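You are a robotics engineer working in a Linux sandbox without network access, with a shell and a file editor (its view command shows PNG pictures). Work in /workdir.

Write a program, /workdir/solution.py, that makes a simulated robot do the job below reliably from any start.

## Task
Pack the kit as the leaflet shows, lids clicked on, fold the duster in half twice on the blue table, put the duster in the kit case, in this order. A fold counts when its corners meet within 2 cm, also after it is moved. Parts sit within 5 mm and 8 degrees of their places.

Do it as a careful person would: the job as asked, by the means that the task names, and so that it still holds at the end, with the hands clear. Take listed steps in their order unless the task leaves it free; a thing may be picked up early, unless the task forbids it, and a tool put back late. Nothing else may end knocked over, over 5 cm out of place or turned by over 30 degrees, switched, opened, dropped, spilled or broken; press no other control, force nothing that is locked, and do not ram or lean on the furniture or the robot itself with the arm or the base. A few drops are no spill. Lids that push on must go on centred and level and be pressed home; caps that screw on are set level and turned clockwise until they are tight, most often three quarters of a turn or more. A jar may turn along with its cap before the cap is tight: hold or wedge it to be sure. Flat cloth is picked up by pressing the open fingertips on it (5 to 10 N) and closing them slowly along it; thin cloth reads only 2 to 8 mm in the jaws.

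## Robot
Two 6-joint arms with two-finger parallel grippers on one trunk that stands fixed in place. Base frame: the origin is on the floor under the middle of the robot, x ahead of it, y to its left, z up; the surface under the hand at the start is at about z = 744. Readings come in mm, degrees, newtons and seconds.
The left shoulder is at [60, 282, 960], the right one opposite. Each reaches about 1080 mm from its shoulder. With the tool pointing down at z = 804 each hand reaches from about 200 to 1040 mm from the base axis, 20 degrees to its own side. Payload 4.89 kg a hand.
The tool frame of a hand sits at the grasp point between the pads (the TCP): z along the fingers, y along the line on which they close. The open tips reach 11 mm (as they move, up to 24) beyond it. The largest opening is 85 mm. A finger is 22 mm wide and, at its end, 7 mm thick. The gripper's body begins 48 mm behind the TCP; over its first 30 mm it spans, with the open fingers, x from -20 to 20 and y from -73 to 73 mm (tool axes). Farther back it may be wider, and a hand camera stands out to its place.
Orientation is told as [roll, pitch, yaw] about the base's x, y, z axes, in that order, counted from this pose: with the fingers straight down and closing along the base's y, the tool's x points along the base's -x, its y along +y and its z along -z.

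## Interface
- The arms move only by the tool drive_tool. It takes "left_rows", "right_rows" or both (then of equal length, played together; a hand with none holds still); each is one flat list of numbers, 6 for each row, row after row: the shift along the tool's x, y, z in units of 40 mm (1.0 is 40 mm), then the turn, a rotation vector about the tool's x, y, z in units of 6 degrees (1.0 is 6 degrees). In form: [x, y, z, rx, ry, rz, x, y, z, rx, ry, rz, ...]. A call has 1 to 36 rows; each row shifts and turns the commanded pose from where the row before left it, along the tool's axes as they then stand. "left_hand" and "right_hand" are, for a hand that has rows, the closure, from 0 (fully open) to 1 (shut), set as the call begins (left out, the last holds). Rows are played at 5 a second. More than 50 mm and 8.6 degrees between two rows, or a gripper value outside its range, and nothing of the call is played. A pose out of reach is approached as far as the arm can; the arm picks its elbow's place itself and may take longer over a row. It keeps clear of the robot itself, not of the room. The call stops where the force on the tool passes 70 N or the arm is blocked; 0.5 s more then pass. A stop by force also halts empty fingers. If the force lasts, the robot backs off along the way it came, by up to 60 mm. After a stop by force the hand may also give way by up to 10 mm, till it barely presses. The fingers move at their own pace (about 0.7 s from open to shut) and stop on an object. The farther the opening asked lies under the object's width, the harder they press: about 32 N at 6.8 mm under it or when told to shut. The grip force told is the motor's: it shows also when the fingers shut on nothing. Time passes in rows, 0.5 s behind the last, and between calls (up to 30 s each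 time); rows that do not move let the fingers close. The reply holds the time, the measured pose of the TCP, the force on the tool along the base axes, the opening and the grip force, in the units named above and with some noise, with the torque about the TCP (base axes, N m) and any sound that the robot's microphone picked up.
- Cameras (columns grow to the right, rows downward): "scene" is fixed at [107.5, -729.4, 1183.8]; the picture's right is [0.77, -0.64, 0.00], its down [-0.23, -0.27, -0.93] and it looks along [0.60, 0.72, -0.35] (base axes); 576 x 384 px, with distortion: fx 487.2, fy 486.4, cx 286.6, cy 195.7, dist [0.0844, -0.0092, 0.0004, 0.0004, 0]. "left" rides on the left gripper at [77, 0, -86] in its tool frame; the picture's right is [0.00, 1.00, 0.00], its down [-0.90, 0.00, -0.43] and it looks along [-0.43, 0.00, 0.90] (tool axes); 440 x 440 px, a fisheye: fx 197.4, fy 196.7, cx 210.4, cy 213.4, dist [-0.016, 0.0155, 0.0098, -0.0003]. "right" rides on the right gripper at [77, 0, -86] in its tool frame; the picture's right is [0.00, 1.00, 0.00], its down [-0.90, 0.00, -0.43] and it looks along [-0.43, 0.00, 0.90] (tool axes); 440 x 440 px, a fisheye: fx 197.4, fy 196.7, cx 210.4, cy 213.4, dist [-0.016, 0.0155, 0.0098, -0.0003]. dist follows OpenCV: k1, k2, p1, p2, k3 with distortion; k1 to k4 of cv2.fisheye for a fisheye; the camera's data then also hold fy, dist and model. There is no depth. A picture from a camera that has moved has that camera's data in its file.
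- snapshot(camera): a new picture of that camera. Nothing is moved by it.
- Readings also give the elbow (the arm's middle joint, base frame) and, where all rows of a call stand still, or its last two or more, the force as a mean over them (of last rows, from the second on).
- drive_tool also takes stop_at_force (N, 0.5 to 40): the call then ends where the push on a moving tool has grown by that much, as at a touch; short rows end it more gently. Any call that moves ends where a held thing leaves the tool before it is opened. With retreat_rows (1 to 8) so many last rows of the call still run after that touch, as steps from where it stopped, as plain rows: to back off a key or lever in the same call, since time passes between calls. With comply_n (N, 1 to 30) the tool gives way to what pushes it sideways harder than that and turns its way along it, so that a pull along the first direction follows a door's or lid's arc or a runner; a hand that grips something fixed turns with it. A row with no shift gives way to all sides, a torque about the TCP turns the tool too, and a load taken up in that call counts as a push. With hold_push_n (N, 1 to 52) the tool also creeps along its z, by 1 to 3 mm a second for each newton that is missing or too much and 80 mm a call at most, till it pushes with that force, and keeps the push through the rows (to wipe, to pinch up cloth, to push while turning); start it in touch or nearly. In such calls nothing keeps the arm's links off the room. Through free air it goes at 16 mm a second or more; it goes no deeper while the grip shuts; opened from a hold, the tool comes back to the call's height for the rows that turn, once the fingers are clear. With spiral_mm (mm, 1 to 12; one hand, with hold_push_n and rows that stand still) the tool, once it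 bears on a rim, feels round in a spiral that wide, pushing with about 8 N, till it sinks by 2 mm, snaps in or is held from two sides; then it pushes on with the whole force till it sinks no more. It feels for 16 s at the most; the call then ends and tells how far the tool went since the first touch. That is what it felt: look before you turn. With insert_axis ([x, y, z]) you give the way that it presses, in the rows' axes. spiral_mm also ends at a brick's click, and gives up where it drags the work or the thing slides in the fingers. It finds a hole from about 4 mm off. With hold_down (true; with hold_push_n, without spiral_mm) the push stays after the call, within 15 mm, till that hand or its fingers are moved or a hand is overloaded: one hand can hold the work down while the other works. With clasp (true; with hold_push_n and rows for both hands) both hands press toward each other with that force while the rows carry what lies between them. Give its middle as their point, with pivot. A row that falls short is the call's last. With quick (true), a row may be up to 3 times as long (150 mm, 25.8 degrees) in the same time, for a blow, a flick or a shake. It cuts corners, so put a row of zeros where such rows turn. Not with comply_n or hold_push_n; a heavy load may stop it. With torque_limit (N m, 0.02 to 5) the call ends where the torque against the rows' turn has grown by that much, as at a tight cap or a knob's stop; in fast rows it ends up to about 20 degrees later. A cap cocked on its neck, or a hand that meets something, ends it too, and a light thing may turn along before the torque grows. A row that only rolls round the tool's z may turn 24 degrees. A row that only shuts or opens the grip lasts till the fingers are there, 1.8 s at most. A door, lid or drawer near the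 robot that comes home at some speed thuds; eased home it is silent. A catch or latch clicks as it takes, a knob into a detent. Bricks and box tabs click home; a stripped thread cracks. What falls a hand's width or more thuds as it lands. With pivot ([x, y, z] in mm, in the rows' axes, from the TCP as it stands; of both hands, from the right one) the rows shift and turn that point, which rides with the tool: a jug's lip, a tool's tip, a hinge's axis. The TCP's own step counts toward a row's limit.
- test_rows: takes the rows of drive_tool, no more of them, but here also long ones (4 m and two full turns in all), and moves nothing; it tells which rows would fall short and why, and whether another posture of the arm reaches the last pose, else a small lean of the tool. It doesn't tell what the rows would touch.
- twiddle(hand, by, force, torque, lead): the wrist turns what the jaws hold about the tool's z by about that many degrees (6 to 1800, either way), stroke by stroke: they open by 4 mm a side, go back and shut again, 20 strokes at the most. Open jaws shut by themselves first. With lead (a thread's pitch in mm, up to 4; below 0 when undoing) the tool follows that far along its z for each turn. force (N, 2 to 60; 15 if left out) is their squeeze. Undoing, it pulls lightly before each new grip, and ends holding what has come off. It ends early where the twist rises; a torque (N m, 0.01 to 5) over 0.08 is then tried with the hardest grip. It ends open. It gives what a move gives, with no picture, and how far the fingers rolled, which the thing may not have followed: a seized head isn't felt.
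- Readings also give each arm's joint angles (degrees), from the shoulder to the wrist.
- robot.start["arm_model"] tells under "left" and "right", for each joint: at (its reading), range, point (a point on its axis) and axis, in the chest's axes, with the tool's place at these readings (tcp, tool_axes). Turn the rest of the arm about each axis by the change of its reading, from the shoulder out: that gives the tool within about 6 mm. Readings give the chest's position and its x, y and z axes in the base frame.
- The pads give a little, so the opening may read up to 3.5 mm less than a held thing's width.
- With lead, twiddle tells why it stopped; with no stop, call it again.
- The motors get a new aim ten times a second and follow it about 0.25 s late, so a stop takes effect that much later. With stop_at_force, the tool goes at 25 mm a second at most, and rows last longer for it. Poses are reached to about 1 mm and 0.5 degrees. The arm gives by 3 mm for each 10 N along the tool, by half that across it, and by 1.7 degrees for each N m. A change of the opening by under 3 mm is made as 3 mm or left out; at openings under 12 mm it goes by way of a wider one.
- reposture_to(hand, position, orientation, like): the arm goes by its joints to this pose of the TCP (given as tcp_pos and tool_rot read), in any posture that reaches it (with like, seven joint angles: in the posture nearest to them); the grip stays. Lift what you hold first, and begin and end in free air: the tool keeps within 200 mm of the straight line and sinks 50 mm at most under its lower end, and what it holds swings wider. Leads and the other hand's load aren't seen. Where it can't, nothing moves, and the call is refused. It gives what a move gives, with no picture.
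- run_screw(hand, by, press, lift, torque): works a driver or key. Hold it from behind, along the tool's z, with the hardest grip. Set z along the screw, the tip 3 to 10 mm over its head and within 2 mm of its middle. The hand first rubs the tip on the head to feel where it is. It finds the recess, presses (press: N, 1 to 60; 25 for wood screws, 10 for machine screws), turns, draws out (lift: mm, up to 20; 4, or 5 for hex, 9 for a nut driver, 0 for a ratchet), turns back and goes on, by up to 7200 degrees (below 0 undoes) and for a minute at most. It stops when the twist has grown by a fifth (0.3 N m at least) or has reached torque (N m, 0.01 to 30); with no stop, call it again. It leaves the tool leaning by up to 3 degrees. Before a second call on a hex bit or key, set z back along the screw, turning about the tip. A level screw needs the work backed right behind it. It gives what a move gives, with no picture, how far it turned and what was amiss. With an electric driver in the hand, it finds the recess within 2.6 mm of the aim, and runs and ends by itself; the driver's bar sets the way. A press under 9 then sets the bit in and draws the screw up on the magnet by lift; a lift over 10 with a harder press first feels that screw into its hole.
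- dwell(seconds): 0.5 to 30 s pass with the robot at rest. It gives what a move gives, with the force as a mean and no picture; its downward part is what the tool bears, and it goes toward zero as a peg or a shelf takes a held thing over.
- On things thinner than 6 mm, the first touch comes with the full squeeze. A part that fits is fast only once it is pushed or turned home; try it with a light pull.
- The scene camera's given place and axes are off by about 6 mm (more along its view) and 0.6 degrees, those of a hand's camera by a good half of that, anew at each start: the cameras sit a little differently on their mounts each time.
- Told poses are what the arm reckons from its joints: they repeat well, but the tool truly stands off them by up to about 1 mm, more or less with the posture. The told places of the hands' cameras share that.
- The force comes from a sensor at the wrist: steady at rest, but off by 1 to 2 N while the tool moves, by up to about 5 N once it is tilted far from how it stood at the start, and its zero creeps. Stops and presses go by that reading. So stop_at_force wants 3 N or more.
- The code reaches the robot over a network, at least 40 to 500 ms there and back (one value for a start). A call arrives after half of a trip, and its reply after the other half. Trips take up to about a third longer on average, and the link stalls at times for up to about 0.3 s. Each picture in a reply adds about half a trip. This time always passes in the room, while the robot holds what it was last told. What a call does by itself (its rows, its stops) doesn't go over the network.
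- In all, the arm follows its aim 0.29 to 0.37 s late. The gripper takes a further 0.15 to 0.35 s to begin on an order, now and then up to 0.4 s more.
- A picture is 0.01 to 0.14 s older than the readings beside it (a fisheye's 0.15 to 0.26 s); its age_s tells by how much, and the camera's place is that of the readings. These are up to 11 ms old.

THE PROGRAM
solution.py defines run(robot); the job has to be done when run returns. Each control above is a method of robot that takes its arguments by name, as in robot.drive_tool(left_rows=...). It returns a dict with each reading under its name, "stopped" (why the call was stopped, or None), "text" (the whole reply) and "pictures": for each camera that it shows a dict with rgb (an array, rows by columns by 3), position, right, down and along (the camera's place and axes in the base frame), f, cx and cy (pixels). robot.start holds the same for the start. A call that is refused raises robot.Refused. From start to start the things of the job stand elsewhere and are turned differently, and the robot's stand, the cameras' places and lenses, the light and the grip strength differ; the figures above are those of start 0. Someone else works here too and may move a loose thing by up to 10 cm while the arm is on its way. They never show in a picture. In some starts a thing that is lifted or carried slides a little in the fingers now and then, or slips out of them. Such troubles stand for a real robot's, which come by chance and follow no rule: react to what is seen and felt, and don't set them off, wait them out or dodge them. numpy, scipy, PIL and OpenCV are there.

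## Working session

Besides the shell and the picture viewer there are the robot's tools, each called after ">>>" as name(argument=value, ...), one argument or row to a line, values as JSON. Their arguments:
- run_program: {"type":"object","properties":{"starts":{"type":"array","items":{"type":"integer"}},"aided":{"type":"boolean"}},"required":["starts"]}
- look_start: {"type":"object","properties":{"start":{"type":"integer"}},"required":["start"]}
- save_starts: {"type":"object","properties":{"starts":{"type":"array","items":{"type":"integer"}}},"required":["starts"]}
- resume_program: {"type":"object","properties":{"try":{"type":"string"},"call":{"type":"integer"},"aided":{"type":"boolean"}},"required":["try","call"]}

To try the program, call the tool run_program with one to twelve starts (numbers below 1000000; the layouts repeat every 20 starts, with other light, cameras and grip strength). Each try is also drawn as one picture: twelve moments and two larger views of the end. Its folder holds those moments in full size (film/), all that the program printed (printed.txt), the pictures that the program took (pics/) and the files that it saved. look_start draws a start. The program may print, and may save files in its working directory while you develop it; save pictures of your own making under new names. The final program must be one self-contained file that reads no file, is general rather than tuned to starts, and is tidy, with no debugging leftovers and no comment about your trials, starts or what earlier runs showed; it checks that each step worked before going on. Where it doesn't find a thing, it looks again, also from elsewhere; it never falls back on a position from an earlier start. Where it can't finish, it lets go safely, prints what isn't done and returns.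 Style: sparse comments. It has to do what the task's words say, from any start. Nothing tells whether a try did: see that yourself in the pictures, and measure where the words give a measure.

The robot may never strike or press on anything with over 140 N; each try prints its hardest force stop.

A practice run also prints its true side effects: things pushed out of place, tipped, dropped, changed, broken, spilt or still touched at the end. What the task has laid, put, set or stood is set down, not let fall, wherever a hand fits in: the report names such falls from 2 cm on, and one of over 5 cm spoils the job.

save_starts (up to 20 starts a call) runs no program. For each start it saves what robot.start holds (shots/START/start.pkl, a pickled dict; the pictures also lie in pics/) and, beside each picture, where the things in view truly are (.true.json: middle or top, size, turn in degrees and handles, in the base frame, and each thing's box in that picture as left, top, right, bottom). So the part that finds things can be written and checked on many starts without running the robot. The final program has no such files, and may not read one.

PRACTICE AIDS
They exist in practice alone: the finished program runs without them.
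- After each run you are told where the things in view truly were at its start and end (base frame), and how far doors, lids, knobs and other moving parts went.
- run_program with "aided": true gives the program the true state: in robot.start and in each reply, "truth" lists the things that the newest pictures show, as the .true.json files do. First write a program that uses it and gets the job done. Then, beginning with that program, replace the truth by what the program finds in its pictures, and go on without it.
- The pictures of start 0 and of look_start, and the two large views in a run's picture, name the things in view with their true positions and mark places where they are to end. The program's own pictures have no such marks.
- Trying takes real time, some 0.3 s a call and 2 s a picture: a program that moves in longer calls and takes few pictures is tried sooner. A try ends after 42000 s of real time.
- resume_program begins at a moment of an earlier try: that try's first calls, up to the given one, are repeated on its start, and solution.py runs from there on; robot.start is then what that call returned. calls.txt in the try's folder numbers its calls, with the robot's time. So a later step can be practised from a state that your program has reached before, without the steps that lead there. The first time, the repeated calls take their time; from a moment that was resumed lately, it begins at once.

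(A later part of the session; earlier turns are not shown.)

```bash
cd /workdir; cp dev/exp.py dev/exp_238.py; cat dev/src/8_dbg.py; cat dev/dry.py | head -60
```

```text
import pickle, time
np.set_printoptions(precision=2, suppress=True, linewidth=260)
NAMES = {'black jar': 'black cream jar', 'brown jar': 'brown cream jar', 'black lid': 'black jar lid', 'brown lid': 'brown jar lid', 'brush': 'suede brush', 'bottle': 'cleaner bottle', 'cap': 'bottle cap'}
TRUTH, SHOTS = {}, []
RNG = np.random.default_rng()
INJECT = {}
def dbg(*a):
    with open("log.txt", "a") as f: print(*[round(float(x), 2) if isinstance(x, (float, np.floating)) else x for x in a], file=f)
class Spy:
    def __init__(s, robot):
        s.robot, s.start, s.Refused, s.last = robot, robot.start, robot.Refused, robot.start; s.note(robot.start)
        if all(h in (robot.start.get('pictures') or {}) for h in HANDS):
            for h in HANDS: s.shot(h, robot.start)
        else: s.start = s.last = robot.dwell(seconds=0.5)
    def note(s, r):
        for t in r.get('truth') or []: TRUTH[t['name'] + ('_top' if 'top' in t else '')] = t
    def shot(s, h, r):
        SHOTS.append(dict(hand=h, pic=r['pictures'][h], now={k: v for k, v in s.last.items() if k not in ('pictures', 'text', 'truth')}, T=dict(TRUTH), tag=''))
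    def snapshot(s, camera):
        r = s.robot.snapshot(camera=camera); s.note(r); s.shot(camera, r); dbg('  #%d' % (len(SHOTS) - 1), camera); return r
    def __getattr__(s, name):
        def call(**k):
            import sys
            if 0 and sys._getframe(3).f_code.co_name == 'carry' and sys._getframe(4).f_code.co_name == 'put':
                part = sys._getframe(3).f_locals['part']; rows = k['right_rows']; n = len(rows) // 6
                if n < 36 and n > 3 and INJECT.pop(part.name, 0):
                    cut = 6 * max(1, n - 4 - int(RNG.integers(0, 12))); w = s.last['right_gripper_width']
                    s.robot.drive_tool(right_rows=rows[:cut]); s.robot.drive_tool(right_rows=rows[cut:cut + 18], right_hand=1 - (w + 6) / 85)
                    r = s.last = s.robot.drive_tool(right_rows=[0, 0, -.5, 0, 0, 0] * 3, right_hand=1 - (w - 9) / 85); r['stopped'] = 'injected'; return r
            r = s.last = getattr(s.robot, name)(**k); s.note(r)
            hs = [h for h in HANDS if h + '_rows' in k] or HANDS
            extra = [l[:110] for l in r['text'].split('\n') if not l.startswith(('left_', 'right_', 'chest', 'time', 'truth')) and 'joints allow' not in l]
            dbg('    %.1f' % r['time'], *['%s=%.2f' % (a[:9], b) for a, b in k.items() if 'rows' not in a], *['%s %s %s F%s w%.1f' % (h[0], r[h + '_tcp_pos'], r[h + '_tool_rot'], r[h + '_force'], r[h + '_gripper_width']) for h in hs], *extra)
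            return r
        return call
def tag(name, **k): SHOTS and SHOTS[-1].update(tag=name, **k)
def dbg_save():
    pickle.dump(SHOTS, open('shots.pkl', 'wb'))
def state(room): return dict(z=room.z, size=room.size, case=room.case, errors={h: c.error.copy() for h, c in room.rig.cameras.items()}, tints={h: c.tint for h, c in room.rig.cameras.items()}, packed=list(room.packed), front=room.front, inward=room.inward, depth=room.depth, length=room.length)
def dbg_parts(room, views):
    tag('survey', room=state(room))
    if not TRUTH: return
    c, t = TRUTH['kit case'], TRUTH['blue table_top']; n = toward(wrap(t['yaw'], 0, 90))
    dbg('SURVEY dz', room.z - t['top'][2], 'case', room.case[:2] - c['centre'][:2], wrap(room.case[2] - c['yaw']), 'ds', 100 * room.size - c['size'][0] / 2.48, 'front', room.table_coordinates(vec(t['top'][:2]) - n * t['size'][1] / 2), bearing(room.inward) - bearing(n), room.depth, room.length,
        'parts', [int(norm(room.spots[n].xy - TRUTH[m]['centre'][:2])) if n in room.spots else None for n, m in NAMES.items() if n not in room.packed])
def dbg_lost(room, part, options):
    tag('lost', part=part.name, room=state(room))
    if not TRUTH: return
    t = TRUTH[NAMES[part.name]]
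    dbg('LOST', part.name, 'true tilt', t['tilt'], 'foot', t['foot_top_z'][0] - room.z, 'casegap', room.gap_to_case(vec(t['centre'])), [(int(norm(s.xy - t['centre'][:2])), s.tilt, int(s.floor), round(float(c), 2)) for s, c in sorted(options, key=lambda o: -o[1])[:4]])
def dbg_pick(room, view, part, place, score, share, within):
    tag('pick' if within > 10 else 'near', part=part.name, room=state(room))
    if TRUTH: dbg('PICK' if within > 10 else 'NEAR', 'left' if view.camera is room.rig.cameras['left'] else 'right', part.name, (place[:2] - TRUTH[NAMES[part.name]]['centre'][:2]) @ view.tool[1][:2, :2], score, share)
def dbg_put(room, hand, part, goal, foot):
    tag('put', part=part.name, room=state(room))
    if not TRUTH: return
    p, R = room.rig.tool(hand); t = TRUTH[NAMES[part.name]]
    dbg('HELD', part.name, (t['centre'] - p) @ R - UP * (foot - part.shape.height * room.size / 2), t.get('tilt'))
def dbg_done(room, part):
    tag('done', part=part.name, room=state(room))
    if not TRUTH: return
    t = TRUTH[NAMES[part.name]]
    dbg('DONE', part.name, t['centre'] - vec(room.in_case(part.along, ROW), room.z + (part.seat + part.shape.height / 2) * room.size), t.get('tilt'))
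TOPS = []
def true_corners(room):
    if 'duster' not in TRUTH: return None
    C = np.array(TRUTH['duster']['own_corners']); return np.c_[room.table_coordinates(C), C[:, 2] - room.z]
def spreads(C): D = cdist(C, C); return ' '.join('%d%d:%d' % (i, j, D[i, j]) for i in range(4) for j in range(i))
def dbg_sheet(f, view, sheet, whole):
    room = f.room; tag('sheet', room=state(room), middle=f.middle, held_line=f.held_line, lane=f.lane)
    c = sheet.middle if sheet else f.middle; G = grid(c - 230, c + 230, 1)[::-1, ::-1]
    im = np.clip(pixels(view.rgb, view.project(at_height(G, room.z + 2))) * 1.2, 0, 255).astype(np.uint8).copy()
    px = lambda q: (int(round(c[1] + 230 - q[1])), int(round(c[0] + 230 - q[0])))
    for q in (sheet.outline[::3] if sheet else []): cv2.circle(im, px(q), 0, (0, 0, 0), -1)
    if TRUTH:
        for i, q in enumerate(TRUTH['duster']['own_corners']): cv2.circle(im, px(q), 4, (255, 0, 0), 1); cv2.putText(im, str(i), (px(q)[0] + 6, px(q)[1]), 0, .6, (255, 0, 0), 2)
        C = true_corners(room); dbg('SHEET', len(TOPS), whole, int(sheet.area) if sheet else 0, C.round().astype(int).tolist(), spreads(C), TRUTH['duster']['lies_open'])
    TOPS.append((im, px)); cv2.imwrite('top%02d.png' % (len(TOPS) - 1), im[..., ::-1])
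def dbg_flat(f, corners, raised, missing):
    if not TRUTH: return dbg('FLAT', raised, missing)
    C = np.array(TRUTH['duster']['own_corners']); C = C[cdist(corners, C[:, :2]).argmin(1)]
    dbg('FLAT', raised.round(), missing.round(), 'z', (C[:, 2] - f.room.z).round(), 'off', norm(C[:, :2] - corners).round())
def dbg_plan(name, poses):
    im, px = TOPS[-1]; dbg('PLAN', name, *poses.values(), gap_between_arms(poses) if len(poses) > 1 else '')
    for h, p in poses.items(): e = left_of(toward(p[3])) * 18; cv2.line(im, px(p[:2] - e), px(p[:2] + e), (0, 0, 255) if h == 'left' else (255, 0, 255), 3)
    cv2.putText(im, name, (5, 450), 0, .9, (255, 255, 255), 2); cv2.imwrite('top%02d.png' % (len(TOPS) - 1), im[..., ::-1])
def dbg_hang(f, name, value):
    if not TRUTH: return dbg('HANG', name, value)
    f.rig.robot.snapshot(camera='right'); tag('hang'); C = true_corners(f.room)
    dbg('HANG', name, value, 'tip', f.rig.pose('right')[2] - f.room.z, C.round().astype(int).tolist(), spreads(C))
def resume_room(robot, run):
    import os
    k = int(os.getcwd().split('start')[-1]); SH = pickle.load(open('/workdir/runs/%03d_start%d/shots.pkl' % (run, k), 'rb'))
    st = [s['room'] for s in SH if 'room' in s][-1]; rig = Rig(robot); room = Room.__new__(Room); room.rig, room.packer = rig, 'right'
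    for h in HANDS: rig.cameras[h].error, rig.cameras[h].tint = st['errors'][h].copy(), st['tints'][h]
    room.__dict__.update(st); vs = []; T = dict(TRUTH); TRUTH.clear()
    for s in SH[2:8]: rig.now = s['now']; vs.append(rig.view(s['hand'], s['pic']))
    room.find_parts(vs); rig.now = robot.start; TRUTH.update(T); return room
def tumble(part, spot):
    import sys
    dbg('FACE', part.name, TRUTH[NAMES[part.name]].get('tilt') if TRUTH else -1, spot.tilt)
    todo = INJECT.get(part.name)
    if not todo: return spot
    if not sys._getframe(2).f_locals['turn']: return spot._replace(tilt=spot.tilt or 180)
    dbg('TUMBLE', part.name); INJECT[part.name] -= 1
    return spot._replace(tilt=180) if not spot.tilt else spot._replace(yaw=spot.yaw + 180)
"""dry.py RUN K SHEET.. : runs solution.run on a kinematic stand-in that replays the given 'sheet' pictures (catches exceptions only)"""
import sys, os; sys.path[:0]=['/workdir']
import solution as S; from solution import *
run_,k=int(sys.argv[1]),int(sys.argv[2]); SH=pickle.load(open('/workdir/runs/%03d_start%d/shots.pkl'%(run_,k),'rb'))
sheets=[s for s in SH if s['tag']=='sheet']; seq=[sheets[int(a)] for a in sys.argv[3:]]
d='/tmp/dry_start%d'%k; os.makedirs(d,exist_ok=True); os.chdir(d); open('log.txt','w')
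class Fake:
    Refused=RuntimeError
    def __init__(s): s.start=s.r=dict(seq[0]['now'],text='',stopped=None); s.cur=seq[0]
    def dwell(s,**k): return s.r
    def snapshot(s,camera):
        if sys._getframe(3).f_code.co_name=='look' and seq: s.cur=seq.pop(0)
        return dict(pictures={camera:s.cur['pic']},truth=list(s.cur['T'].values()))
    def drive_tool(s,**k):
        r=s.r=dict(s.r,stopped=None,text=''); touch='stop_at_force' in k
        for h in HANDS:
            if h+'_rows' not in k: continue
            rows=np.reshape(k[h+'_rows'],(-1,6)); assert len(rows)<=36 and norm(rows[:,:3]).max()<1.25*(1+2*k.get('quick',0)) and norm(rows[:,3:]).max()<1.433*(1+2*k.get('quick',0)),rows
            p=vec(r[h+'_tcp_pos']); F=np.diag([-1.,1,-1]); R=Rotation.from_euler('xyz',r[h+'_tool_rot'],degrees=True).as_matrix()@F
            for q in rows[:6 if touch else None]: p=p+R@q[:3]*40; R=R@spin(q[3:]*6)
            r[h+'_tcp_pos']=p.round(1).tolist(); r[h+'_tool_rot']=Rotation.from_matrix(R@F).as_euler('xyz',degrees=True).round(1).tolist()
            if h+'_hand' in k: r[h+'_gripper_width']=max(85*(1-k[h+"_hand"]),5.5)
            r[h+'_force']=r[h+'_mean force']=[0,0,k.get('hold_push_n',0)]
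        r['time']+=len(rows)/5+.8
        if touch: r.update(stopped='touch',text='as was asked')
        return r
S.run(Fake()); os.system('grep -c . log.txt; grep TROUBLE log.txt | head -5; grep -E "^    [0-9]" log.txt | tail -1 | cut -c1-20')
```

```bash
cd /workdir; sed -n 1,340p dev/src/6_cloth.py
```

```text
PLEAT, CREASE = 42, 38  # openings that gather the cloth: to spread it, to fold it
FOUR_LAYERS = 2.95  # the least that they read in the jaws
OVERHANG = 33  # of the folded duster's corner over the table's edge, where a finger gets under it
CURL = 6  # up to this, a corner counts as flat
STEPS = 100
Sheet = namedtuple("Sheet", "outline middle area")  # the outline runs anticlockwise, a point every 2 mm


def sheet_from(contour):
    closed = np.vstack([contour, contour[:1]])
    arc = vec(0, np.cumsum(norm(np.diff(closed, axis=0))))
    outline = np.stack([np.interp(np.arange(0, arc[-1], 2), arc, column) for column in closed.T], 1)
    moments, area = cv2.moments(outline.astype(np.float32)), cv2.contourArea(outline.astype(np.float32), True)
    return Sheet(outline[::1 if area > 0 else -1], vec(moments["m10"], moments["m01"]) / moments["m00"], abs(area))


def corner_angles(outline, reach):
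    ahead, behind = (np.roll(outline, k * reach // 2, 0) - outline for k in (-1, 1))
    return (bearing(behind) - bearing(ahead)) % 360


def squareness(outline):
    """How much each point of an outline looks like one of the cloth's own corners, from 0 to 1."""
    return np.mean([ramp(abs(corner_angles(outline, reach) - 90 - 120 / reach), 12 + 240 / reach, 4)
                    for reach in (12, 20, 32, 50, 80)], 0)


def straight_sides(outline, away, whim):
    """Stretches of an outline that may be edges of the cloth: (merit, first, last), the best one first.

    Those that face the robot count less, as the cloth cannot be drawn over the table's edge by them."""
    count, corners, sides = len(outline), squareness(outline), []
    peaks = (corners == ndimage.maximum_filter1d(corners, 15, mode="wrap")) & (corners > 0.1)
    ends = np.flatnonzero(peaks | (np.arange(count) % 6 == 0))
    for first, last in itertools.permutations(ends, 2):
        chord, steps = outline[last] - outline[first], (last - first) % count
        if 135 < norm(chord) < 330 and steps < 0.7 * norm(chord):
            inset = (outline[(first + np.arange(steps)) % count] - outline[first]) @ left_of(unit(chord))
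            merit = corners[first] + corners[last] + norm(chord) / 200 - abs(inset).mean() / 12 + inset.min() / 25
            sides.append((merit - 0.6 * (left_of(unit(chord)) @ away > 0.42) + unit(chord) @ whim, first, last))
    return sorted(sides, reverse=True)


def four_sides(outline):
    """Lines through an outline's four sides: the corners where they meet and the share of each that is there."""
    box = cv2.boxPoints(cv2.minAreaRect(outline.astype(np.float32))).astype(float)
    box = box[np.argsort(bearing(box - box.mean(0)))]
    normals, offsets, shares = [], [], []
    for a, b in zip(box, np.roll(box, -1, 0)):
        along, inset = (outline - a) @ unit(b - a), (outline - a) @ left_of(unit(b - a))
        near = (inset < 35) & (along > 10) & (along < norm(b - a) - 10)
        terms = np.stack([1 - along / norm(b - a), along / norm(b - a)], 1)[near]
        lines = grid((-6, -6), (24, 24), 1).reshape(-1, 2)
        line = lines[np.exp(-((lines @ terms.T - inset[near]) / 3) ** 2).sum(1).argmax()]
        on = abs(terms @ line - inset[near]) < 4
        line = np.linalg.lstsq(terms[on], inset[near][on])[0]
        a, b = np.array([a, b]) + line[:, None] * left_of(unit(b - a))
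        normals.append(left_of(unit(b - a)))
        offsets.append(normals[-1] @ a)
        shares.append(2 * on.sum() / (norm(b - a) - 20))
    corners = [np.linalg.solve([normals[i - 1], normals[i]], [offsets[i - 1], offsets[i]]) for i in range(4)]
    return np.array(corners), vec(shares)


def side_lengths(corners):
    return norm(np.roll(corners, -1, 0) - corners)


def crease(tips, first):
    """The line that mirrors the side from tips[first] on, and the one opposite, onto themselves: point and direction."""
    a, b, c, d = np.roll(tips - tips.mean(0), -first, 0) @ (1, 1j)
    return tips.mean(0), toward(np.angle(a * b + c * d, deg=True) / 2)


def middle_line(corners, side):
    """Where the fold that halves this side and the opposite one meets them."""
    mids = (corners + np.roll(corners, -1, 0))[[side, side + 2]] / 2
    middle, along = crease(corners, side)
    return middle + ((mids - middle) @ along)[:, None] * along


def splay_for(span):
    """How far two hands with their fingertips this far apart have to lean away from each other."""
    return max(215 - span, 0) / 9.3


def level_reach(hand, pose):
    """The pose, pitched as far as the arm needs it to while both fingertips stay level; None if too far."""
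    for pitch in sorted(range(-28, 29, 4), key=abs):
        pitched = pose + vec(0, 0, 0, 0, pitch * toward(pose[3]))
        if norm(pitched[4:]) < 31 and stretch_of(hand, pitched) < FULL_STRETCH - 2:
            return pitched if abs(pose[3] - heading(hand, pose)) < 160 else None
    return None


def under(hand, xy, z, ahead, width, tilt=40.0, roll=0.0):
    """The pose whose lower fingertip is at this place, with the fingers leaning ahead."""
    cos, sin = toward(tilt)
    tip = vec(xy, z) + vec(sin * ahead, -cos) * tip_gain(width) + vec(cos * ahead, sin) * width / 2
    pose = vec(tip, wrap(bearing(ahead) - 90 * SIDE[hand], heading(hand, xy)), tilt * ahead)
    return pose_of(tip, frame(pose)[1] @ spin(0, -roll, 0), pose[3])


class Folder:
    """Spreads the duster, folds it and lays it in the case."""

    def __init__(self, room):
        self.room, self.rig = room, room.rig
        self.middle = room.cells[room.yellow].mean(0) if room.yellow.any() else room.on_table(300, 0)
        room.yellow[:] = False
        self.things = room.obstacles() + UP * room.z
        self.across = bearing(left_of(room.inward))
        self.held_line = self.length = self.loose_end = None
        self.areas, self.smoothed, self.dice = [], False, np.random.default_rng(0)
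        side, kit = -SIDE[room.packer], self.things[room.gap_to_case(self.things) == 0]
        clear = side * room.table_coordinates(kit)[:, 1] + np.where(kit[:, 2] < room.z + 70, 180, 250)
        self.lane = side * max(clear.max(), side * room.table_coordinates(vec(room.front[0] + 200, 0))[1])
        depth, sideways = room.table_coordinates(self.things).T
        self.margin = np.clip(min(380 - distance(room.packer, room.on_table(0, self.lane)) / 2,
                                  depth[abs(sideways - self.lane) < 170].min(initial=room.depth) - 420), 0, 50)

    def place(self, depth, sideways=0.0):
        return self.room.on_table(self.margin + depth, self.lane + sideways)

    def holds(self, hand):
        return 0.6 < self.rig.width(hand) < 16

    def gap_to_things(self, hand, pose):
        return gap_to(self.things, hand, pose)

    def aside(self, hand, xy):
        """A waiting pose that leaves the other hand room to work here."""
        y = SIDE[hand] * np.clip(SIDE[hand] * xy[1] + 440, 100, 800)
        return vec(max(xy[0] - 130, 380), y, self.room.z + 220, 0, 0, 0)

    def trace_cloth(self, view):
        room = self.room
        points = at_height(grid(self.middle - 285, self.middle + 285, 1.5), room.z + 2)
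        inside = room.gap_to_case(points) == 0
        points[..., 2] += inside * (TRAY_FLOOR + 3)
        row = (room.gap_to_case(points) < 15) & (abs(room.case_coordinates(points)[..., 1] / room.size - ROW) < 45)
        seen = view.sees(points)
        depth = room.table_coordinates(points)[..., 0]
        free = seen & (depth > -60) & ~(row & (view.colour("brown", points) > 0.3))
        yellow = largest(ndimage.binary_opening((view.colour("yellow", points) > 0.35) & free & (depth > 2), iterations=2))
        if yellow.sum() < 2000:
            return None, False
        blue = pixels(cv2.GaussianBlur(view.blue, (0, 0), 0.6), view.project(points))
        around, beyond = ndimage.binary_dilation(yellow, iterations=12) & ~yellow, free & (depth <= 2)
        cloth = free & ~beyond & (2 * blue < np.median(blue[yellow]) + np.quantile(blue[around], 0.6))
        if beyond.any():
            cloth |= beyond & (2 * blue < np.median(blue[yellow]) + np.quantile(blue[beyond], 0.3))
        cloth = ndimage.binary_propagation(yellow & cloth, mask=ndimage.binary_opening(cloth))
        border = max(cv2.findContours(cloth.astype(np.uint8), cv2.RETR_EXTERNAL, cv2.CHAIN_APPROX_NONE)[0], key=len)[:, 0]
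        contour = ndimage.gaussian_filter1d(points[border[:, 1], border[:, 0], :2], 0.9, axis=0, mode="wrap")
        return sheet_from(contour), not (cloth & ~ndimage.binary_erosion(seen, iterations=2)).any()

    def look(self, height):
        """The duster's outline from above."""
        room, rig, sheet = self.room, self.rig, None
        for attempt in range(4):
            options = []
            for hand, turn in itertools.product(HANDS, range(-140, 141, 20)):
                yaw = heading(hand, self.middle) + turn
                pose = vec(self.middle + 55 * toward(yaw), room.z + height + 40 * attempt, yaw, 0, 0)
                options.append((max(stretch_of(hand, pose), FULL_STRETCH) + 40 * (hand != room.packer)
                                + 99 * (elbow_room(hand, pose) < 0) + abs(yaw - rig.pose(hand)[3]) / 20, hand, pose))
            _, hand, pose = min(options, key=lambda o: o[0])
            rig.travel({hand: pose, OTHER[hand]: self.aside(OTHER[hand], pose)}, grip=85, rest=1)
            view = rig.view(hand)
            sheet, whole = self.trace_cloth(view)
            dbg_sheet(self, view, sheet, whole)  #D
            if sheet:
                self.middle = sheet.middle
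            else:
                yellow = largest(mean_seen(mosaic(room.overview(attempt), "yellow", at_height(room.cells, room.z))) > 0.4)
                self.middle = room.cells[yellow].mean(0) if yellow.any() else self.middle
            if whole:
                break
        if not sheet:
            raise Trouble("the duster is not in view")
        return sheet

    def curls(self, corners):
        """How far each corner falls short of its place and how high it stands, from a picture from either side."""
        room, rig, juts = self.room, self.rig, []
        out, left = unit(corners - self.middle), left_of(room.inward)
        rig.travel({hand: vec(self.middle + 58 * room.inward + 135 * SIDE[hand] * left, room.z + 150,
                              bearing(room.inward), -20 * SIDE[hand] * left) for hand in HANDS}, rest=1)
        for hand in HANDS:
            sheet, _ = self.trace_cloth(rig.view(hand))
            tag("second", middle=self.middle); dbg("whole", _)  #D
            if not sheet:
                raise Trouble("the duster is not in view")
            juts.append((sheet.outline @ out.T).max(0) - (four_sides(sheet.outline)[0] @ out.T).max(0))
        near, far = np.where(out @ left > 0, juts, juts[::-1])
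        return -near, 1.5 * (far - near) + 2

    def moved(self, poses, xy, height, turn=0.0, tilt=0.0, wider=0.0):
        """The poses of the hands, moved as one; tilt points the fingers away from the robot."""
        middle = np.mean([p[:2] for p in poses.values()], 0)
        swing = spin(-tilt * left_of(self.room.inward), 0) @ spin(0, 0, turn)
        arms = {hand: spin(0, 0, turn)[:2, :2] @ (p[:2] - middle) for hand, p in poses.items()}
        return {hand: pose_of(vec(xy + arms[hand] + unit(arms[hand]) * wider / 2, self.room.z + height),
                              swing @ frame(p)[1], p[3] + turn) for hand, p in poses.items()}

    def go(self, stations, **options):
        return self.rig.move({hand: [s[hand] for s in stations] for hand in stations[0]}, **options)

    def carry(self, stations, **options):
        touched = self.go(stations, **options)
        if not all(self.holds(hand) for hand in stations[0]):
            raise Trouble("the duster slipped from the fingers")
        return touched

    def skew(self, poses):
        """The turn that brings the two hands side by side."""
        return wrap(self.across - bearing(poses["left"][:2] - poses["right"][:2]))

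    def approach(self, poses):
        middle, turn = (poses["left"][:2] + poses["right"][:2]) / 2, self.skew(poses)
        wider = max(330 - 2 * norm(poses["left"][:2] - middle), 0)
        return [self.moved(poses, middle, 150 + 20 * t, turn * t, wider=wider * t) for t in (1, 0.67, 0.33, 0)]

    def two_hand_grip(self, left, right):
        """Poses for a pinch at both points, closing across the line between them; None if there are none."""
        line, best, most = wrap(bearing(left - right), self.across), None, 0
        if abs(line - self.across) > 115:
            return None
        for more, flips in itertools.product((0, 6, 12), ((0, 0), (0, 180), (180, 0))):
            splay = (splay_for(norm(left - right)) + more) * toward(line)
            poses = {"left": level_reach("left", vec(left, self.room.z, line - 180 + flips[0], -splay)),
                     "right": level_reach("right", vec(right, self.room.z, line - flips[1], splay))}
            if any(p is None for p in poses.values()):
                continue
            for p in poses.values():
                p[:2] += 0.3 * p[4:]
            gap = min(gap_between_arms(poses),
                      *[min(self.gap_to_things(*item), elbow_room(*item) + 15) for item in poses.items()])
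            merit = min(gap, 30) + 20 - more - sum(flips) / 30
            if gap > 10 and merit > most and min(map(gap_between_arms, self.approach(poses))) > 5:
                best, most = poses, merit
        return best

    def touch(self, hand, pose):
        """Goes down to the pose; gives the one at which the fingertips just touch there."""
        rig = self.rig
        rig.move({hand: pose + vec(0, 0, 12, 0, 0, 0)}, step=25, rest=2)
        rig.shift([hand], -22 * UP, step=2, stop_at_force=3)
        return rig.pose(hand) + vec(0, 0, 0.3 * np.clip(rig.force(hand)[2], 0, 8), 0, 0, 0)

    def press(self, poses, width, force):
        """Sets the fingertips on the cloth with this force; tells what the wrists then read."""
        rig, hands = self.rig, list(poses)
        rig.move({hand: p + vec(0, 0, 16 - tip_gain(width) + 0.2 * norm(p[4:]), 0, 0, 0) for hand, p in poses.items()},
                 step=25, rest=2)
        zero = {hand: np.clip(rig.force(hand)[2], -2, 2) for hand in hands}
        for hand in hands:
            rig.shift([hand], -45 * UP, step=2.5, stop_at_force=3)
        for _ in range(4):
            rig.stay(hands, 4, hold_push_n=force + max(zero.values()))
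            if all(rig.force(hand)[2] - zero[hand] > force - 1.5 for hand in hands):
                break
        return force + max(zero.values())

    def pinch(self, poses, width, force=7, slowly=False, layered=False):
        """Presses the open fingertips on the cloth and closes them along it."""
        rig, hands = self.rig, list(poses)
        push = self.press(poses, width, force)
        for opening in range(width - 5, 12, -6) if slowly else ():
            rig.stay(hands, 2, grip=opening, hold_push_n=push)
        rig.stay(hands, 5, grip=0, hold_push_n=push)
        rig.shift(hands, UP * 14, step=7)
        if not all(self.holds(hand) and rig.width(hand) > FOUR_LAYERS * layered for hand in hands):
            dbg("WIDTH", [rig.width(hand) for hand in HANDS])  #D
            self.unpinch(poses, 2 * width if layered else width + 6, force)
            raise Trouble("the fingers missed the duster")
        return {hand: rig.pose(hand) for hand in hands}

    def pinch_layers(self, poses):
        """A pinch at the first fold raises a ridge in both layers; the packing hand follows it to the open edge."""
        room, rig, hand = self.room, self.rig, self.room.packer
        rig.move({h: pose + vec(0, 0, 50, 0, 0, 0) for h, pose in poses.items()})
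        self.pinch({OTHER[hand]: poses[OTHER[hand]]}, CREASE, slowly=True, layered=True)
        dbg("LIFT", "walk")  #D
        rig.rise([OTHER[hand]], room.z + 14, step=8)
        along = unit(poses[OTHER[hand]][:2] - poses[hand][:2])
        for inward, width, force in ((44, 22, 6), (0, 24, 5)):
            pose = poses[hand] + vec(inward * along, 0, 0, inward * along / 5)
            if self.holds(hand):
                rig.shift([hand], -9 * UP, step=5)
                rig.stay([hand], 1, grip=width)
                rig.move({hand: pose + vec(0, 0, 28, 0, 0, 0)}, step=10)
            else:
                rig.move({hand: pose + vec(0, 0, 45, 0, 0, 0)}, grip=width)
            dbg_hang(self, "arch", 0)  #D
            self.pinch({hand: pose}, width, force, slowly=True, layered=True)
            dbg_hang(self, "pinched", rig.width(hand))  #D
        return {h: rig.pose(h) for h in HANDS}

    def unpinch(self, poses, width, force=4, onward=None):
        """Opens the fingers while they press on the cloth, which pulls the pinched pleat flat."""
        rig, hands = self.rig, list(poses)
        push = self.press(poses, 0, force)
        for opening in np.linspace(0, width, 4)[1:]:
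            rig.stay(hands, 3, grip=opening, hold_push_n=push)
        for stroke in () if onward is None else (-18, 52):
            rig.shift(hands, vec(stroke * onward, 0), step=6, hold_push_n=push)
        rig.shift(hands, 30 * UP, step=10)

    def release(self, hands, width=30):
        rig = self.rig
        rig.stay(hands, 3, grip=width)
        rig.move({hand: rig.pose(hand) - vec(rig.tool(hand)[1][:, 2] * 28, 0, 0, 0) for hand in hands}, step=10)
        rig.rise(hands, self.room.z + 150)

    def draw_out(self, sheet, whim):
        """Hangs the duster from its likeliest corner and lays it out before the robot."""
        room, options = self.room, []
        corners = squareness(sheet.outline) + ramp(corner_angles(sheet.outline, 20), 170, 90) / 3
        if self.loose_end is not None:
            corners += norm(sheet.outline - self.loose_end) < 70
        self.loose_end = None
        for i in np.flatnonzero(corners == ndimage.maximum_filter1d(corners, 15, mode="wrap")):
            tip = sheet.outline[i]
            inward = unit(np.take(sheet.outline, range(i - 15, i + 16), 0, mode="wrap").mean(0) - tip)
            for hand, askew in itertools.product(HANDS, (0, 30, -30)):
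                yaw = wrap(bearing(inward) + 90 + askew, heading(hand, tip), 180)
                floor = np.interp(room.gap_to_case(tip + 35 * inward), (0, 30), (DECK * room.size, 0))
                pose = level_reach(hand, vec(tip + 35 * inward, room.z + floor, yaw, 0, 0))
                if pose is not None and room.table_coordinates(pose)[0] > 25:
                    options.append((corners[i] + inward @ (whim - (0, 0.25)) - abs(askew) / 200 - norm(pose[4:]) / 150
                                    - distance(hand, tip) / 5000 + min(self.gap_to_things(hand, pose), 10) / 10, hand, pose))
        if not options:
            raise Trouble("the duster is out of reach")
        _, hand, pose = max(options, key=lambda o: o[0])
        dbg_plan("draw", {hand: pose})  #D
        self.rig.travel({hand: pose + vec(0, 0, 130, 0, 0, 0), OTHER[hand]: self.aside(OTHER[hand], min(
            pose[:2], self.place(135, -SIDE[hand] * 150), key=lambda p: p[1] * SIDE[hand]))}, grip=PLEAT)
        self.pinch({hand: pose}, PLEAT)
```

```bash
cd /workdir; sed -n 340,668p dev/src/6_cloth.py
```

```text
        self.pinch({hand: pose}, PLEAT)
        outer = np.sign(left_of(toward(pose[3])) @ (pose[:2] - sheet.middle)) * SIDE[hand]
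        yaw = wrap(self.across - 90 * outer, heading(hand, self.place(135)))
        yaw = np.clip(yaw, *(heading(hand, self.place(135)) + vec(-140, 140)))
        way = [{hand: vec(self.place(135, 45 + sideways * SIDE[hand]), room.z + height, yaw, 0, 0)}
               for sideways, height in ((-190, 400), (-190, 370), (125, 55), (165, 18), (165, 0))]
        lift = [pose + vec(0, 0, 200, 0, 0, 0)]
        if room.gap_to_case(sheet.middle) < 50:  # it must hang clear of the kit before it leaves the case
            lift = [vec(p[:2], room.z + 510, p[3:]) for p in (pose, way[0][hand])]
        self.carry([{hand: p} for p in lift] + way[:1], step=30, rest=6)
        self.carry(way[1:4], step=22)
        self.unpinch(way[4], PLEAT)
        self.rig.rise([hand], room.z + 150)
        self.middle, self.held_line = self.place(135, 45), None

    def spread(self, sheet, whim):
        """Takes the likeliest edge in both hands, pulls it taut and lays the duster down behind it."""
        room, outline, tried = self.room, sheet.outline, []
        for _, first, last in straight_sides(outline, room.inward, whim):
            ends = outline[[first, last]]
            inward = left_of(unit(ends[1] - ends[0]))
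            if len(tried) > 9:
                break
            if any(norm(ends - t).max() < 40 for t in tried):
                continue
            if self.held_line is not None and cdist(ends, self.held_line).min(1).max() < 45:
                continue
            tried.append(ends)
            points = []
            for along in (range(first + 8, first + 40), range(last - 8, last - 40, -1)):
                edge = np.take(outline, along, 0, mode="wrap")
                depths = [cv2.pointPolygonTest(outline.astype(np.float32), p, True) for p in edge + (PLEAT + 12) * inward]
                points.append(edge[np.minimum(depths, 8).argmax()] + (PLEAT / 2 + 10) * inward)
            usable = norm(points[0] - points[1]) > 95 and room.table_coordinates(np.array(points))[:, 0].min() > 28
            poses = usable and (self.two_hand_grip(*points[::-1]) or self.two_hand_grip(*points))
            dbg("side", _, ends.ravel(), bool(poses))  #D
            if poses:
                dbg_plan("spread", poses)  #D
                self.held_line = ends
                self.go(self.approach(poses), grip=PLEAT)
                self.lay_out(self.pinch(poses, PLEAT), toward(bearing(inward) + self.skew(poses)) @ room.inward > 0)
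                return
        self.draw_out(sheet, whim)

    def leaning(self, poses, xy, height, turn, lean):
        """The hands at a station, their fingers pointing back at the robot, more so where the arms need the room."""
        options = [self.moved(poses, xy, height, turn, -tilt) for tilt in range(lean, 41, 5)]
        return max(options, key=lambda option: min(0, *[elbow_room(*item) for item in option.items()]))

    def shake(self):
        steps = np.diff(vec(0, [40, -40] * 4, 25, -15, np.zeros(4)))[:, None] * vec(self.room.inward, 0) / 40
        self.rig.play({hand: np.c_[steps @ self.rig.tool(hand)[1], 0 * steps] for hand in HANDS}, quick=True)

    def lay_out(self, poses, toward_robot):
        """Pulls the held edge taut and lays the duster down behind it, over the table's edge if that is the way."""
        middle, turn = (poses["left"][:2] + poses["right"][:2]) / 2, self.skew(poses)
        self.carry([self.moved(poses, middle + (self.place(190) - middle) * t, 80 + 250 * t ** 0.5, turn * t)
                    for t in np.linspace(0, 1, 6)], step=30)
        poses = {hand: vec(self.rig.pose(hand)[:3], wrap(self.across, poses[hand][3] + turn, 180), 0, 0) for hand in HANDS}
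        span = norm(poses["left"][:2] - poses["right"][:2])
        if span < 252:
            self.carry([self.moved(poses, self.place(190), 330, wider=260 - span)], step=3, stop_at_force=3.5)
            span = norm(self.rig.pose("left")[:2] - self.rig.pose("right")[:2]) - 6
        for hand, pose in poses.items():
            outward = SIDE[hand] * toward(self.across)
            pose[:2], pose[4:] = outward * span / 2, -outward * splay_for(span)
        self.carry([self.moved(poses, self.place(190), 360)])
        self.shake()
        dbg_hang(self, "span", span * (1 - 2 * toward_robot))  #D
        if toward_robot:
            end, way = 82, [self.moved(poses, self.place(depth), height)
                            for depth, height in ((370, 330), (370, 280), (305, 230), (105, 48), (82, 18))]
        else:
            end, way = 300, [self.leaning(poses, self.room.on_table(depth, self.lane), height, 0, 0)
                             for depth, height in ((-35, 350), (-35, 120), (50, 60), (self.margin + 285, 44),
                                                   (self.margin + 300, 18))]
        self.carry(way[:1], step=25, rest=4)
        self.carry(way[1:], step=20)
        onward = -1 if toward_robot else 1
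        self.unpinch(self.moved(poses, self.place(end), 0), PLEAT, onward=onward * self.room.inward)
        self.rig.rise(HANDS, self.room.z + 150)
        self.held_line = np.linspace(self.place(end + 50 * onward, -170), self.place(end + 50 * onward, 170), 30)
        self.middle = self.place(190)

    def smooth(self, corners, shortfalls):
        """Presses curled corners down; those that have flapped over are first opened with a rising stroke."""
        room, rig = self.room, self.rig
        for corner, short in zip(corners, shortfalls):
            inward, flap, low = unit(self.middle - corner), np.clip(short, 13, 40), np.interp(short, (10, 13), (9, 2))
            hand = min(HANDS, key=lambda h: abs(distance(h, corner) - 550))
            start = vec(corner + (2 * flap + 34) * inward, room.z, wrap(bearing(inward), heading(hand, corner), 180), 0, 0)
            rig.travel({hand: start + vec(0, 0, 150, 0, 0, 0), OTHER[hand]: self.aside(OTHER[hand], corner)}, grip=0)
            start = self.touch(hand, start)
            rig.move({hand: [vec(corner + inside * inward, start[2] + up, start[3:]) for inside, up in (
                (2 * flap + 34, low), (flap + 32, low), (flap + 5, 8), (0.6 * flap, 6), (0.3 * flap, 0))]}, step=4)
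            rig.rise([hand], room.z + 150)

    def fold(self, poses, skew, end, layered=False):
        """Pinches the middle line so that the halves hang together, and draws them onto the table over its edge."""
        room = self.room
        if not poses:
            raise Trouble("the middle of the duster is out of reach")
        dbg_plan("fold", poses)  #D
        self.go(self.approach(poses), grip=CREASE)
        poses = self.pinch_layers(poses) if layered else self.pinch(poses, CREASE, 8, slowly=True)
        dbg("WIDTH", [self.rig.width(hand) for hand in HANDS])  #D
        middle = (poses["left"][:2] + poses["right"][:2]) / 2
        hang, turn, ahead = self.length / 2 - 18, self.skew(poses) + skew, toward(bearing(room.inward) + skew)
        inmost = room.table_coordinates(end)[0] + norm(poses["left"][:2] - middle) * abs(toward(skew)[1])
        edge = end - ahead * inmost / toward(skew)[0]
        self.carry([self.moved(poses, middle, hang + 40)], step=20)
        self.carry([self.leaning(poses, middle + (edge - 30 * ahead - middle) * t, hang + 40, turn * t, int(20 * t))
                    for t in np.linspace(0.125, 1, 8)], step=25, rest=5)
        dbg_hang(self, "hang", hang)  #D
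        self.carry([self.leaning(poses, base + along * ahead, height, turn, lean) for base, along, height, lean in (
            (edge, -30, hang - 40, 20), (edge, 20, hang - 45, 25), (edge, 70, 45, 35), (edge, 105, 28, 35),
            (end, -40, 18, 35), (end, -20, 14, 35))], step=12)
        self.release(HANDS, 20)
        self.middle, self.held_line = end - ahead * self.length / 4, None

    def fold_once(self, corners, curls):
        """Folds the way round that leaves curled corners inside, and else with the least turning."""
        self.length, out = side_lengths(corners).mean(), unit(corners - corners.mean(0))
        curled = np.maximum(curls - CURL, 0) @ out

        def cost(line):
            left = unit(line[0] - line[1])
            return curled @ (2 * left_of(left) - SIDE[self.room.packer] * left) - 4 * left @ toward(self.across)

        lines = sorted((middle_line(corners, side)[::order] for side in (0, 1) for order in (1, -1)), key=cost)
        grips = (self.two_hand_grip(*(line + 14 * unit(line[::-1] - line))) for line in lines)
        self.fold(next(filter(None, grips), None), 0, self.place(190))

    def plan_overhang(self):
        """Where the packing hand has room at the table's edge: the place, the duster's skew and the hand's."""
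        room, hand, options = self.room, self.room.packer, []
        for sideways, (skew, askew) in itertools.product(range(-60, 141, 20), ((28, 0), (10, 45))):
            corner = room.on_table(-OVERHANG, self.lane - SIDE[hand] * sideways)
            ahead = toward(bearing(room.inward) - SIDE[hand] * (45 - skew + askew))
            spare = min(elbow_room(hand, pose) for pose in self.way_under(self.bite(corner, ahead, askew), ahead))
            crowded = max(340 - distance(OTHER[hand], corner), 0)
            options.append((min(spare, 12) - askew / 4 - abs(sideways) / 50 - crowded, corner, SIDE[hand] * skew, askew))
        return max(options, key=lambda o: o[0])[1:]

    def fold_twice(self, corners):
        """The packing hand takes the open edge, so that the four corners come to lie on its side."""
        room, side = self.room, SIDE[self.room.packer]
        near, far = sorted(middle_line(corners, side_lengths(corners)[:2].argmax()), key=lambda p: p @ room.inward)
        points = [near + 26 * unit(far - near), far + 14 * unit(near - far)]
        corner, skew, _ = self.plan_overhang()
        ahead = toward(bearing(room.inward) + skew)
        end = corner + ahead * (self.length / 2 + OVERHANG + 24) - side * left_of(ahead) * (self.length / 4 + 6)
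        self.fold(self.two_hand_grip(*points[::side]), skew, end, layered=True)
        self.loose_end = corner + ahead * (OVERHANG + 24)

    def slide(self, corners, by):
        """Pushes the folded duster by its far side toward the table's edge."""
        room, rig, hand = self.room, self.rig, self.room.packer
        a, b = max(zip(corners, np.roll(corners, -1, 0)), key=lambda ends: sum(ends) @ room.inward)
        way = left_of(unit(b - a))
        xy = (a + b) / 2 - 21 * way
        pose = vec(xy, room.z - tip_gain(85), wrap(bearing(way), heading(hand, xy), 180), 0, 0)
        rig.travel({hand: pose + vec(0, 0, 150, 0, 0, 0), OTHER[hand]: self.aside(OTHER[hand], xy)}, grip=85)
        rig.move({hand: self.touch(hand, pose) + vec(0, 0, 1, 0, 0, 0)})
        rig.shift([hand], vec(way * (16 - max(by, 14) / (way @ room.inward)), 0), step=4)
        rig.shift([hand], vec(-10 * way, 4))
        rig.rise([hand], room.z + 100)
        self.middle = corners.mean(0) + way * by / 2

    def bite(self, corner, ahead, askew):
        """Where the lower fingertip goes under the overhanging corner, clear of the table."""
        room = self.room
        tip = corner + 24 * ahead + SIDE[room.packer] * left_of(ahead) * askew / 4
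        return tip - room.inward * max(room.table_coordinates(tip)[0] + 11 * abs(ahead @ left_of(room.inward)) + 5, 0)

    def way_under(self, tip, ahead):
        return [under(self.room.packer, tip - back * ahead, self.room.z + height, ahead, 76)
                for back, height in ((40, 90), (40, -26), (12, -26), (0, 4))]

    def clasp(self, tip, ahead):
        """Takes the four corners by their faces; the lower finger stays where it is while the other one closes."""
        room, rig, hand = self.room, self.rig, self.room.packer
        way = self.way_under(tip, ahead)
        room.park(OTHER[hand])
        rig.move({hand: [way[0] + vec(60 * room.inward, 30, 0, 0, 0), way[0]]}, grip=76)
        rig.move({hand: way[1]}, step=15)
        rig.move({hand: way[2:]}, step=6)
        for width in (62, 49, 36, 24, 12, 0):
            rig.move({hand: under(hand, tip, room.z + 4, ahead, width)}, step=5, grip=width)
        rig.stay([hand], 1, grip=0)
        dbg("WIDTH", [rig.width(hand)]); dbg_hang(self, "clasped", 0)  #D
        if not self.holds(hand):
            raise Trouble("the fingers missed the duster")

    def way_into_tray(self, askew, hang):
        """Poses that lay the duster, held by a corner, square into the tray, and those that let go of it."""
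        room, hand, options = self.room, self.room.packer, []
        tray, floor = room.in_case(TRAY), room.z + TRAY_FLOOR
        for turn, tilt in itertools.product((45, 135, 225, 315), (30, 20, 10)):
            ahead = toward(room.case[2] + turn)
            xy = tray - (hang - 8 - self.length / 2.83) * ahead
            way = np.array([under(hand, xy + along * ahead, floor + height, ahead, width, tilt * share, askew / 1.5)
                            for along, height, width, share in (
                (hang + 5, hang + 5, 0, 0), (hang - 50, hang - 25, 0, 0.5), (50, 85, 0, 1), (15, 45, 0, 1), (4, 20, 0, 1),
                (4, 20, 14, 1), (4, 20, 28, 1), (4, 20, 40, 1), (-38, 75 - tilt, 40, 1))])
            way[:, 3] = wrap(way[:, 3], way[4, 3])
            options.append((min(self.gap_to_things(hand, way[4] + vec(0, 0, 15, 0, 0, 0)), 15) + tilt / 3
                            + min(min(elbow_room(hand, p), FULL_STRETCH - stretch_of(hand, p), 0,
                                      150 - abs(p[3] - heading(hand, p))) for p in way), way))
        return max(options, key=lambda o: o[0])[1]

    def stow(self, corners):
        """Carries the folded duster by its four corners, so that these stay together, and lays it in the tray."""
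        room, rig, hand = self.room, self.rig, self.room.packer
        corner, askew = self.open_corner(corners), self.plan_overhang()[2]
        ahead = toward(bearing(corners.mean(0) - corner) - SIDE[hand] * askew)
        tip, hang = self.bite(corner, ahead, askew), self.length / 1.414 - 20
        dbg_plan("stow", {hand: vec(tip, 0, bearing(ahead) + 90)})  #D
        self.clasp(tip, ahead)
        way = self.way_into_tray(askew, hang)
        top = hang + room.z + (PARTS["cap"].seat + CAP.height) * room.size + 25
        self.carry([{hand: under(hand, tip + along * unit(corners.mean(0) - corner), z, ahead, 0, tilt, askew * share)}
                    for along, z, tilt, share in ((8, room.z + 50, 32, 0), (30, room.z + 130, 10, 0.3),
                                                  (90, room.z + 210, 0, 0.6), (160, top, 0, 0.67))], step=20)
        dbg_hang(self, "up", hang)  #D
        self.carry([{hand: vec(way[0, :2], top, way[0, 3:])}], step=25, turn=6, rest=4)
        self.carry([{hand: pose} for pose in way[:5]], step=12)
        dbg_hang(self, "laid", hang)  #D
        for pose, width in zip(way[5:], (14, 28, 40, 40)):
            rig.move({hand: pose}, step=6, grip=width)
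        rig.rise([hand], room.z + 170)
        room.check_case()
        self.middle, self.loose_end = room.in_case(TRAY), way[4, :2]

    def open_corner(self, corners):
        return corners[(corners @ (SIDE[self.room.packer] * left_of(self.room.inward) - self.room.inward)).argmax()]

    def shape(self, sheet, folds, leeway=0):
        """The duster's corners if it has the shape that so many folds give, else None."""
        corners, shares = four_sides(sheet.outline)
        lengths = side_lengths(corners)
        dbg("SHAPE", folds, lengths, shares, cdist(corners, sheet.outline).min(1), np.sort(cv2.minAreaRect(sheet.outline.astype(np.float32))[1]), self.length)  #D
        if folds == 0:
            diagonals = norm(corners[:2] - corners[2:])
            fits = lengths.min() > 235 and np.ptp(lengths) < 12 and np.ptp(diagonals) < 18 and shares.min() > 0.7
        else:
            wanted = self.length * vec(1, 1, 3 - folds, 3 - folds) / 2
            excess = np.sort(cv2.minAreaRect(sheet.outline.astype(np.float32))[1]) - wanted[1:3]
            errors = np.sort(lengths) - wanted
            fits = abs(errors).max() < 22 and shares.min() > 0.6 and max(excess.sum(), np.ptp(errors) + 3.5) < leeway
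        return corners if fits else None

    def put_down(self):
        """Takes the hands apart, lowers whatever they hold onto the table and lets go."""
        room, rig = self.room, self.rig
        poses = {hand: rig.pose(hand) for hand in HANDS if self.holds(hand)}
        idle, apart = [hand for hand in HANDS if hand not in poses], rig.pose("left")[:2] - rig.pose("right")[:2]
        for hand in idle if norm(apart) < 160 else ():
            with contextlib.suppress(Trouble):
                rig.shift([hand], vec(SIDE[hand] * (160 * unit(apart) - apart), 0), step=5, stop_at_force=10)
        if any(p[2] > room.z + 30 or min(room.table_coordinates(p)[0], room.gap_to_case(p)) < 45 for p in poses.values()):
            try:
                for hand in idle:
                    rig.rise([hand], room.z + 200)
                    rig.move({hand: self.aside(hand, self.place(200))})
            except Trouble:  # arms that are in each other's way move as one
                poses = {hand: rig.pose(hand) for hand in HANDS}
            rig.rise(poses, room.z + 330, step=30)
            self.go([self.moved(poses, self.place(200), height) for height in (400, 35)], step=30)
            self.middle, self.areas = self.place(200), []
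        elif poses:
            with contextlib.suppress(Trouble):
                self.unpinch({hand: vec(p[:2], room.z, p[3:]) for hand, p in poses.items()}, 2 * CREASE, 7)
        rig.stay(HANDS, 3, grip=50)
        with contextlib.suppress(Trouble):
            rig.rise(HANDS, room.z + 150, step=20)

    def flatten(self, sheet, leeway):
        """Gives the duster's corners and their curls if it lies flat; else takes one step toward that."""
        corners = self.shape(sheet, 0)
        if corners is not None:
            short, raised = self.curls(corners)
            dbg_flat(self, corners, raised, short)  #D
            curls = np.maximum(short, raised)
            tucked_under = (short > 20) & (raised < 12)
            if curls.max() > 8 and not tucked_under.any() and not self.smoothed:
                self.smoothed = True
                return self.smooth(corners[curls > 8], short[curls > 8])
            outer_curl = np.minimum(curls[:2], curls[2:]).max()  # of two opposite corners, one ends up outside
            if short.max() < 9.5 + leeway and outer_curl < CURL + 10 * ramp(len(self.areas), 10, 25):
                return corners, curls
        stuck = not self.areas or len(self.areas) % 3 == 0 and max(self.areas[-2:] + [sheet.area]) < 52000
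        whim = toward(self.dice.uniform(0, 360)) * ramp(len(self.areas), 4, 8) * 0.7  # so that no choice recurs for ever
        self.areas, self.smoothed = self.areas + [sheet.area], False
        return self.draw_out(sheet, whim) if stuck else self.spread(sheet, whim)

    def finish(self):
        """Looks before each step, and begins anew where the duster is not as the last step should have left it."""
        room, folds, leeway, faults = self.room, 0, 0, 0
        for step in range(STEPS):
            try:
                if faults:
                    self.put_down()
                sheet, lenience = self.look(180 if folds else 240), 3 * step / STEPS
                corners = self.shape(sheet, folds, leeway + lenience) if folds and faults < 3 else None
                if corners is None:
                    folds = 0
                    flat = self.flatten(sheet, lenience)
                    if flat:
                        self.fold_once(*flat)
                        folds, leeway, self.areas = 1, 19, []
                elif folds == 1:
                    self.fold_twice(corners)
                    folds, leeway = 2, 16.5
                    room.check_case()
                elif room.gap_to_case(sheet.outline).max() < 8:
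                    dbg("TROUBLE", "duster", "DONE")  #D
                    return
                elif room.table_coordinates(self.open_corner(corners))[0] > 7 - OVERHANG:
                    self.slide(corners, room.table_coordinates(self.open_corner(corners))[0] + OVERHANG)
                    leeway = 26
                else:
                    self.stow(corners)
                    leeway = 19
                faults = 0
            except FAULTS:
                import traceback; dbg("TROUBLE", "duster", traceback.format_exc().strip().split("\n")[-1].split("Trouble: ")[-1]); dbg("  " + traceback.format_exc().replace("\n", " "))  #D
                faults += 1
        raise Trouble("the duster is not folded and in the case")
```

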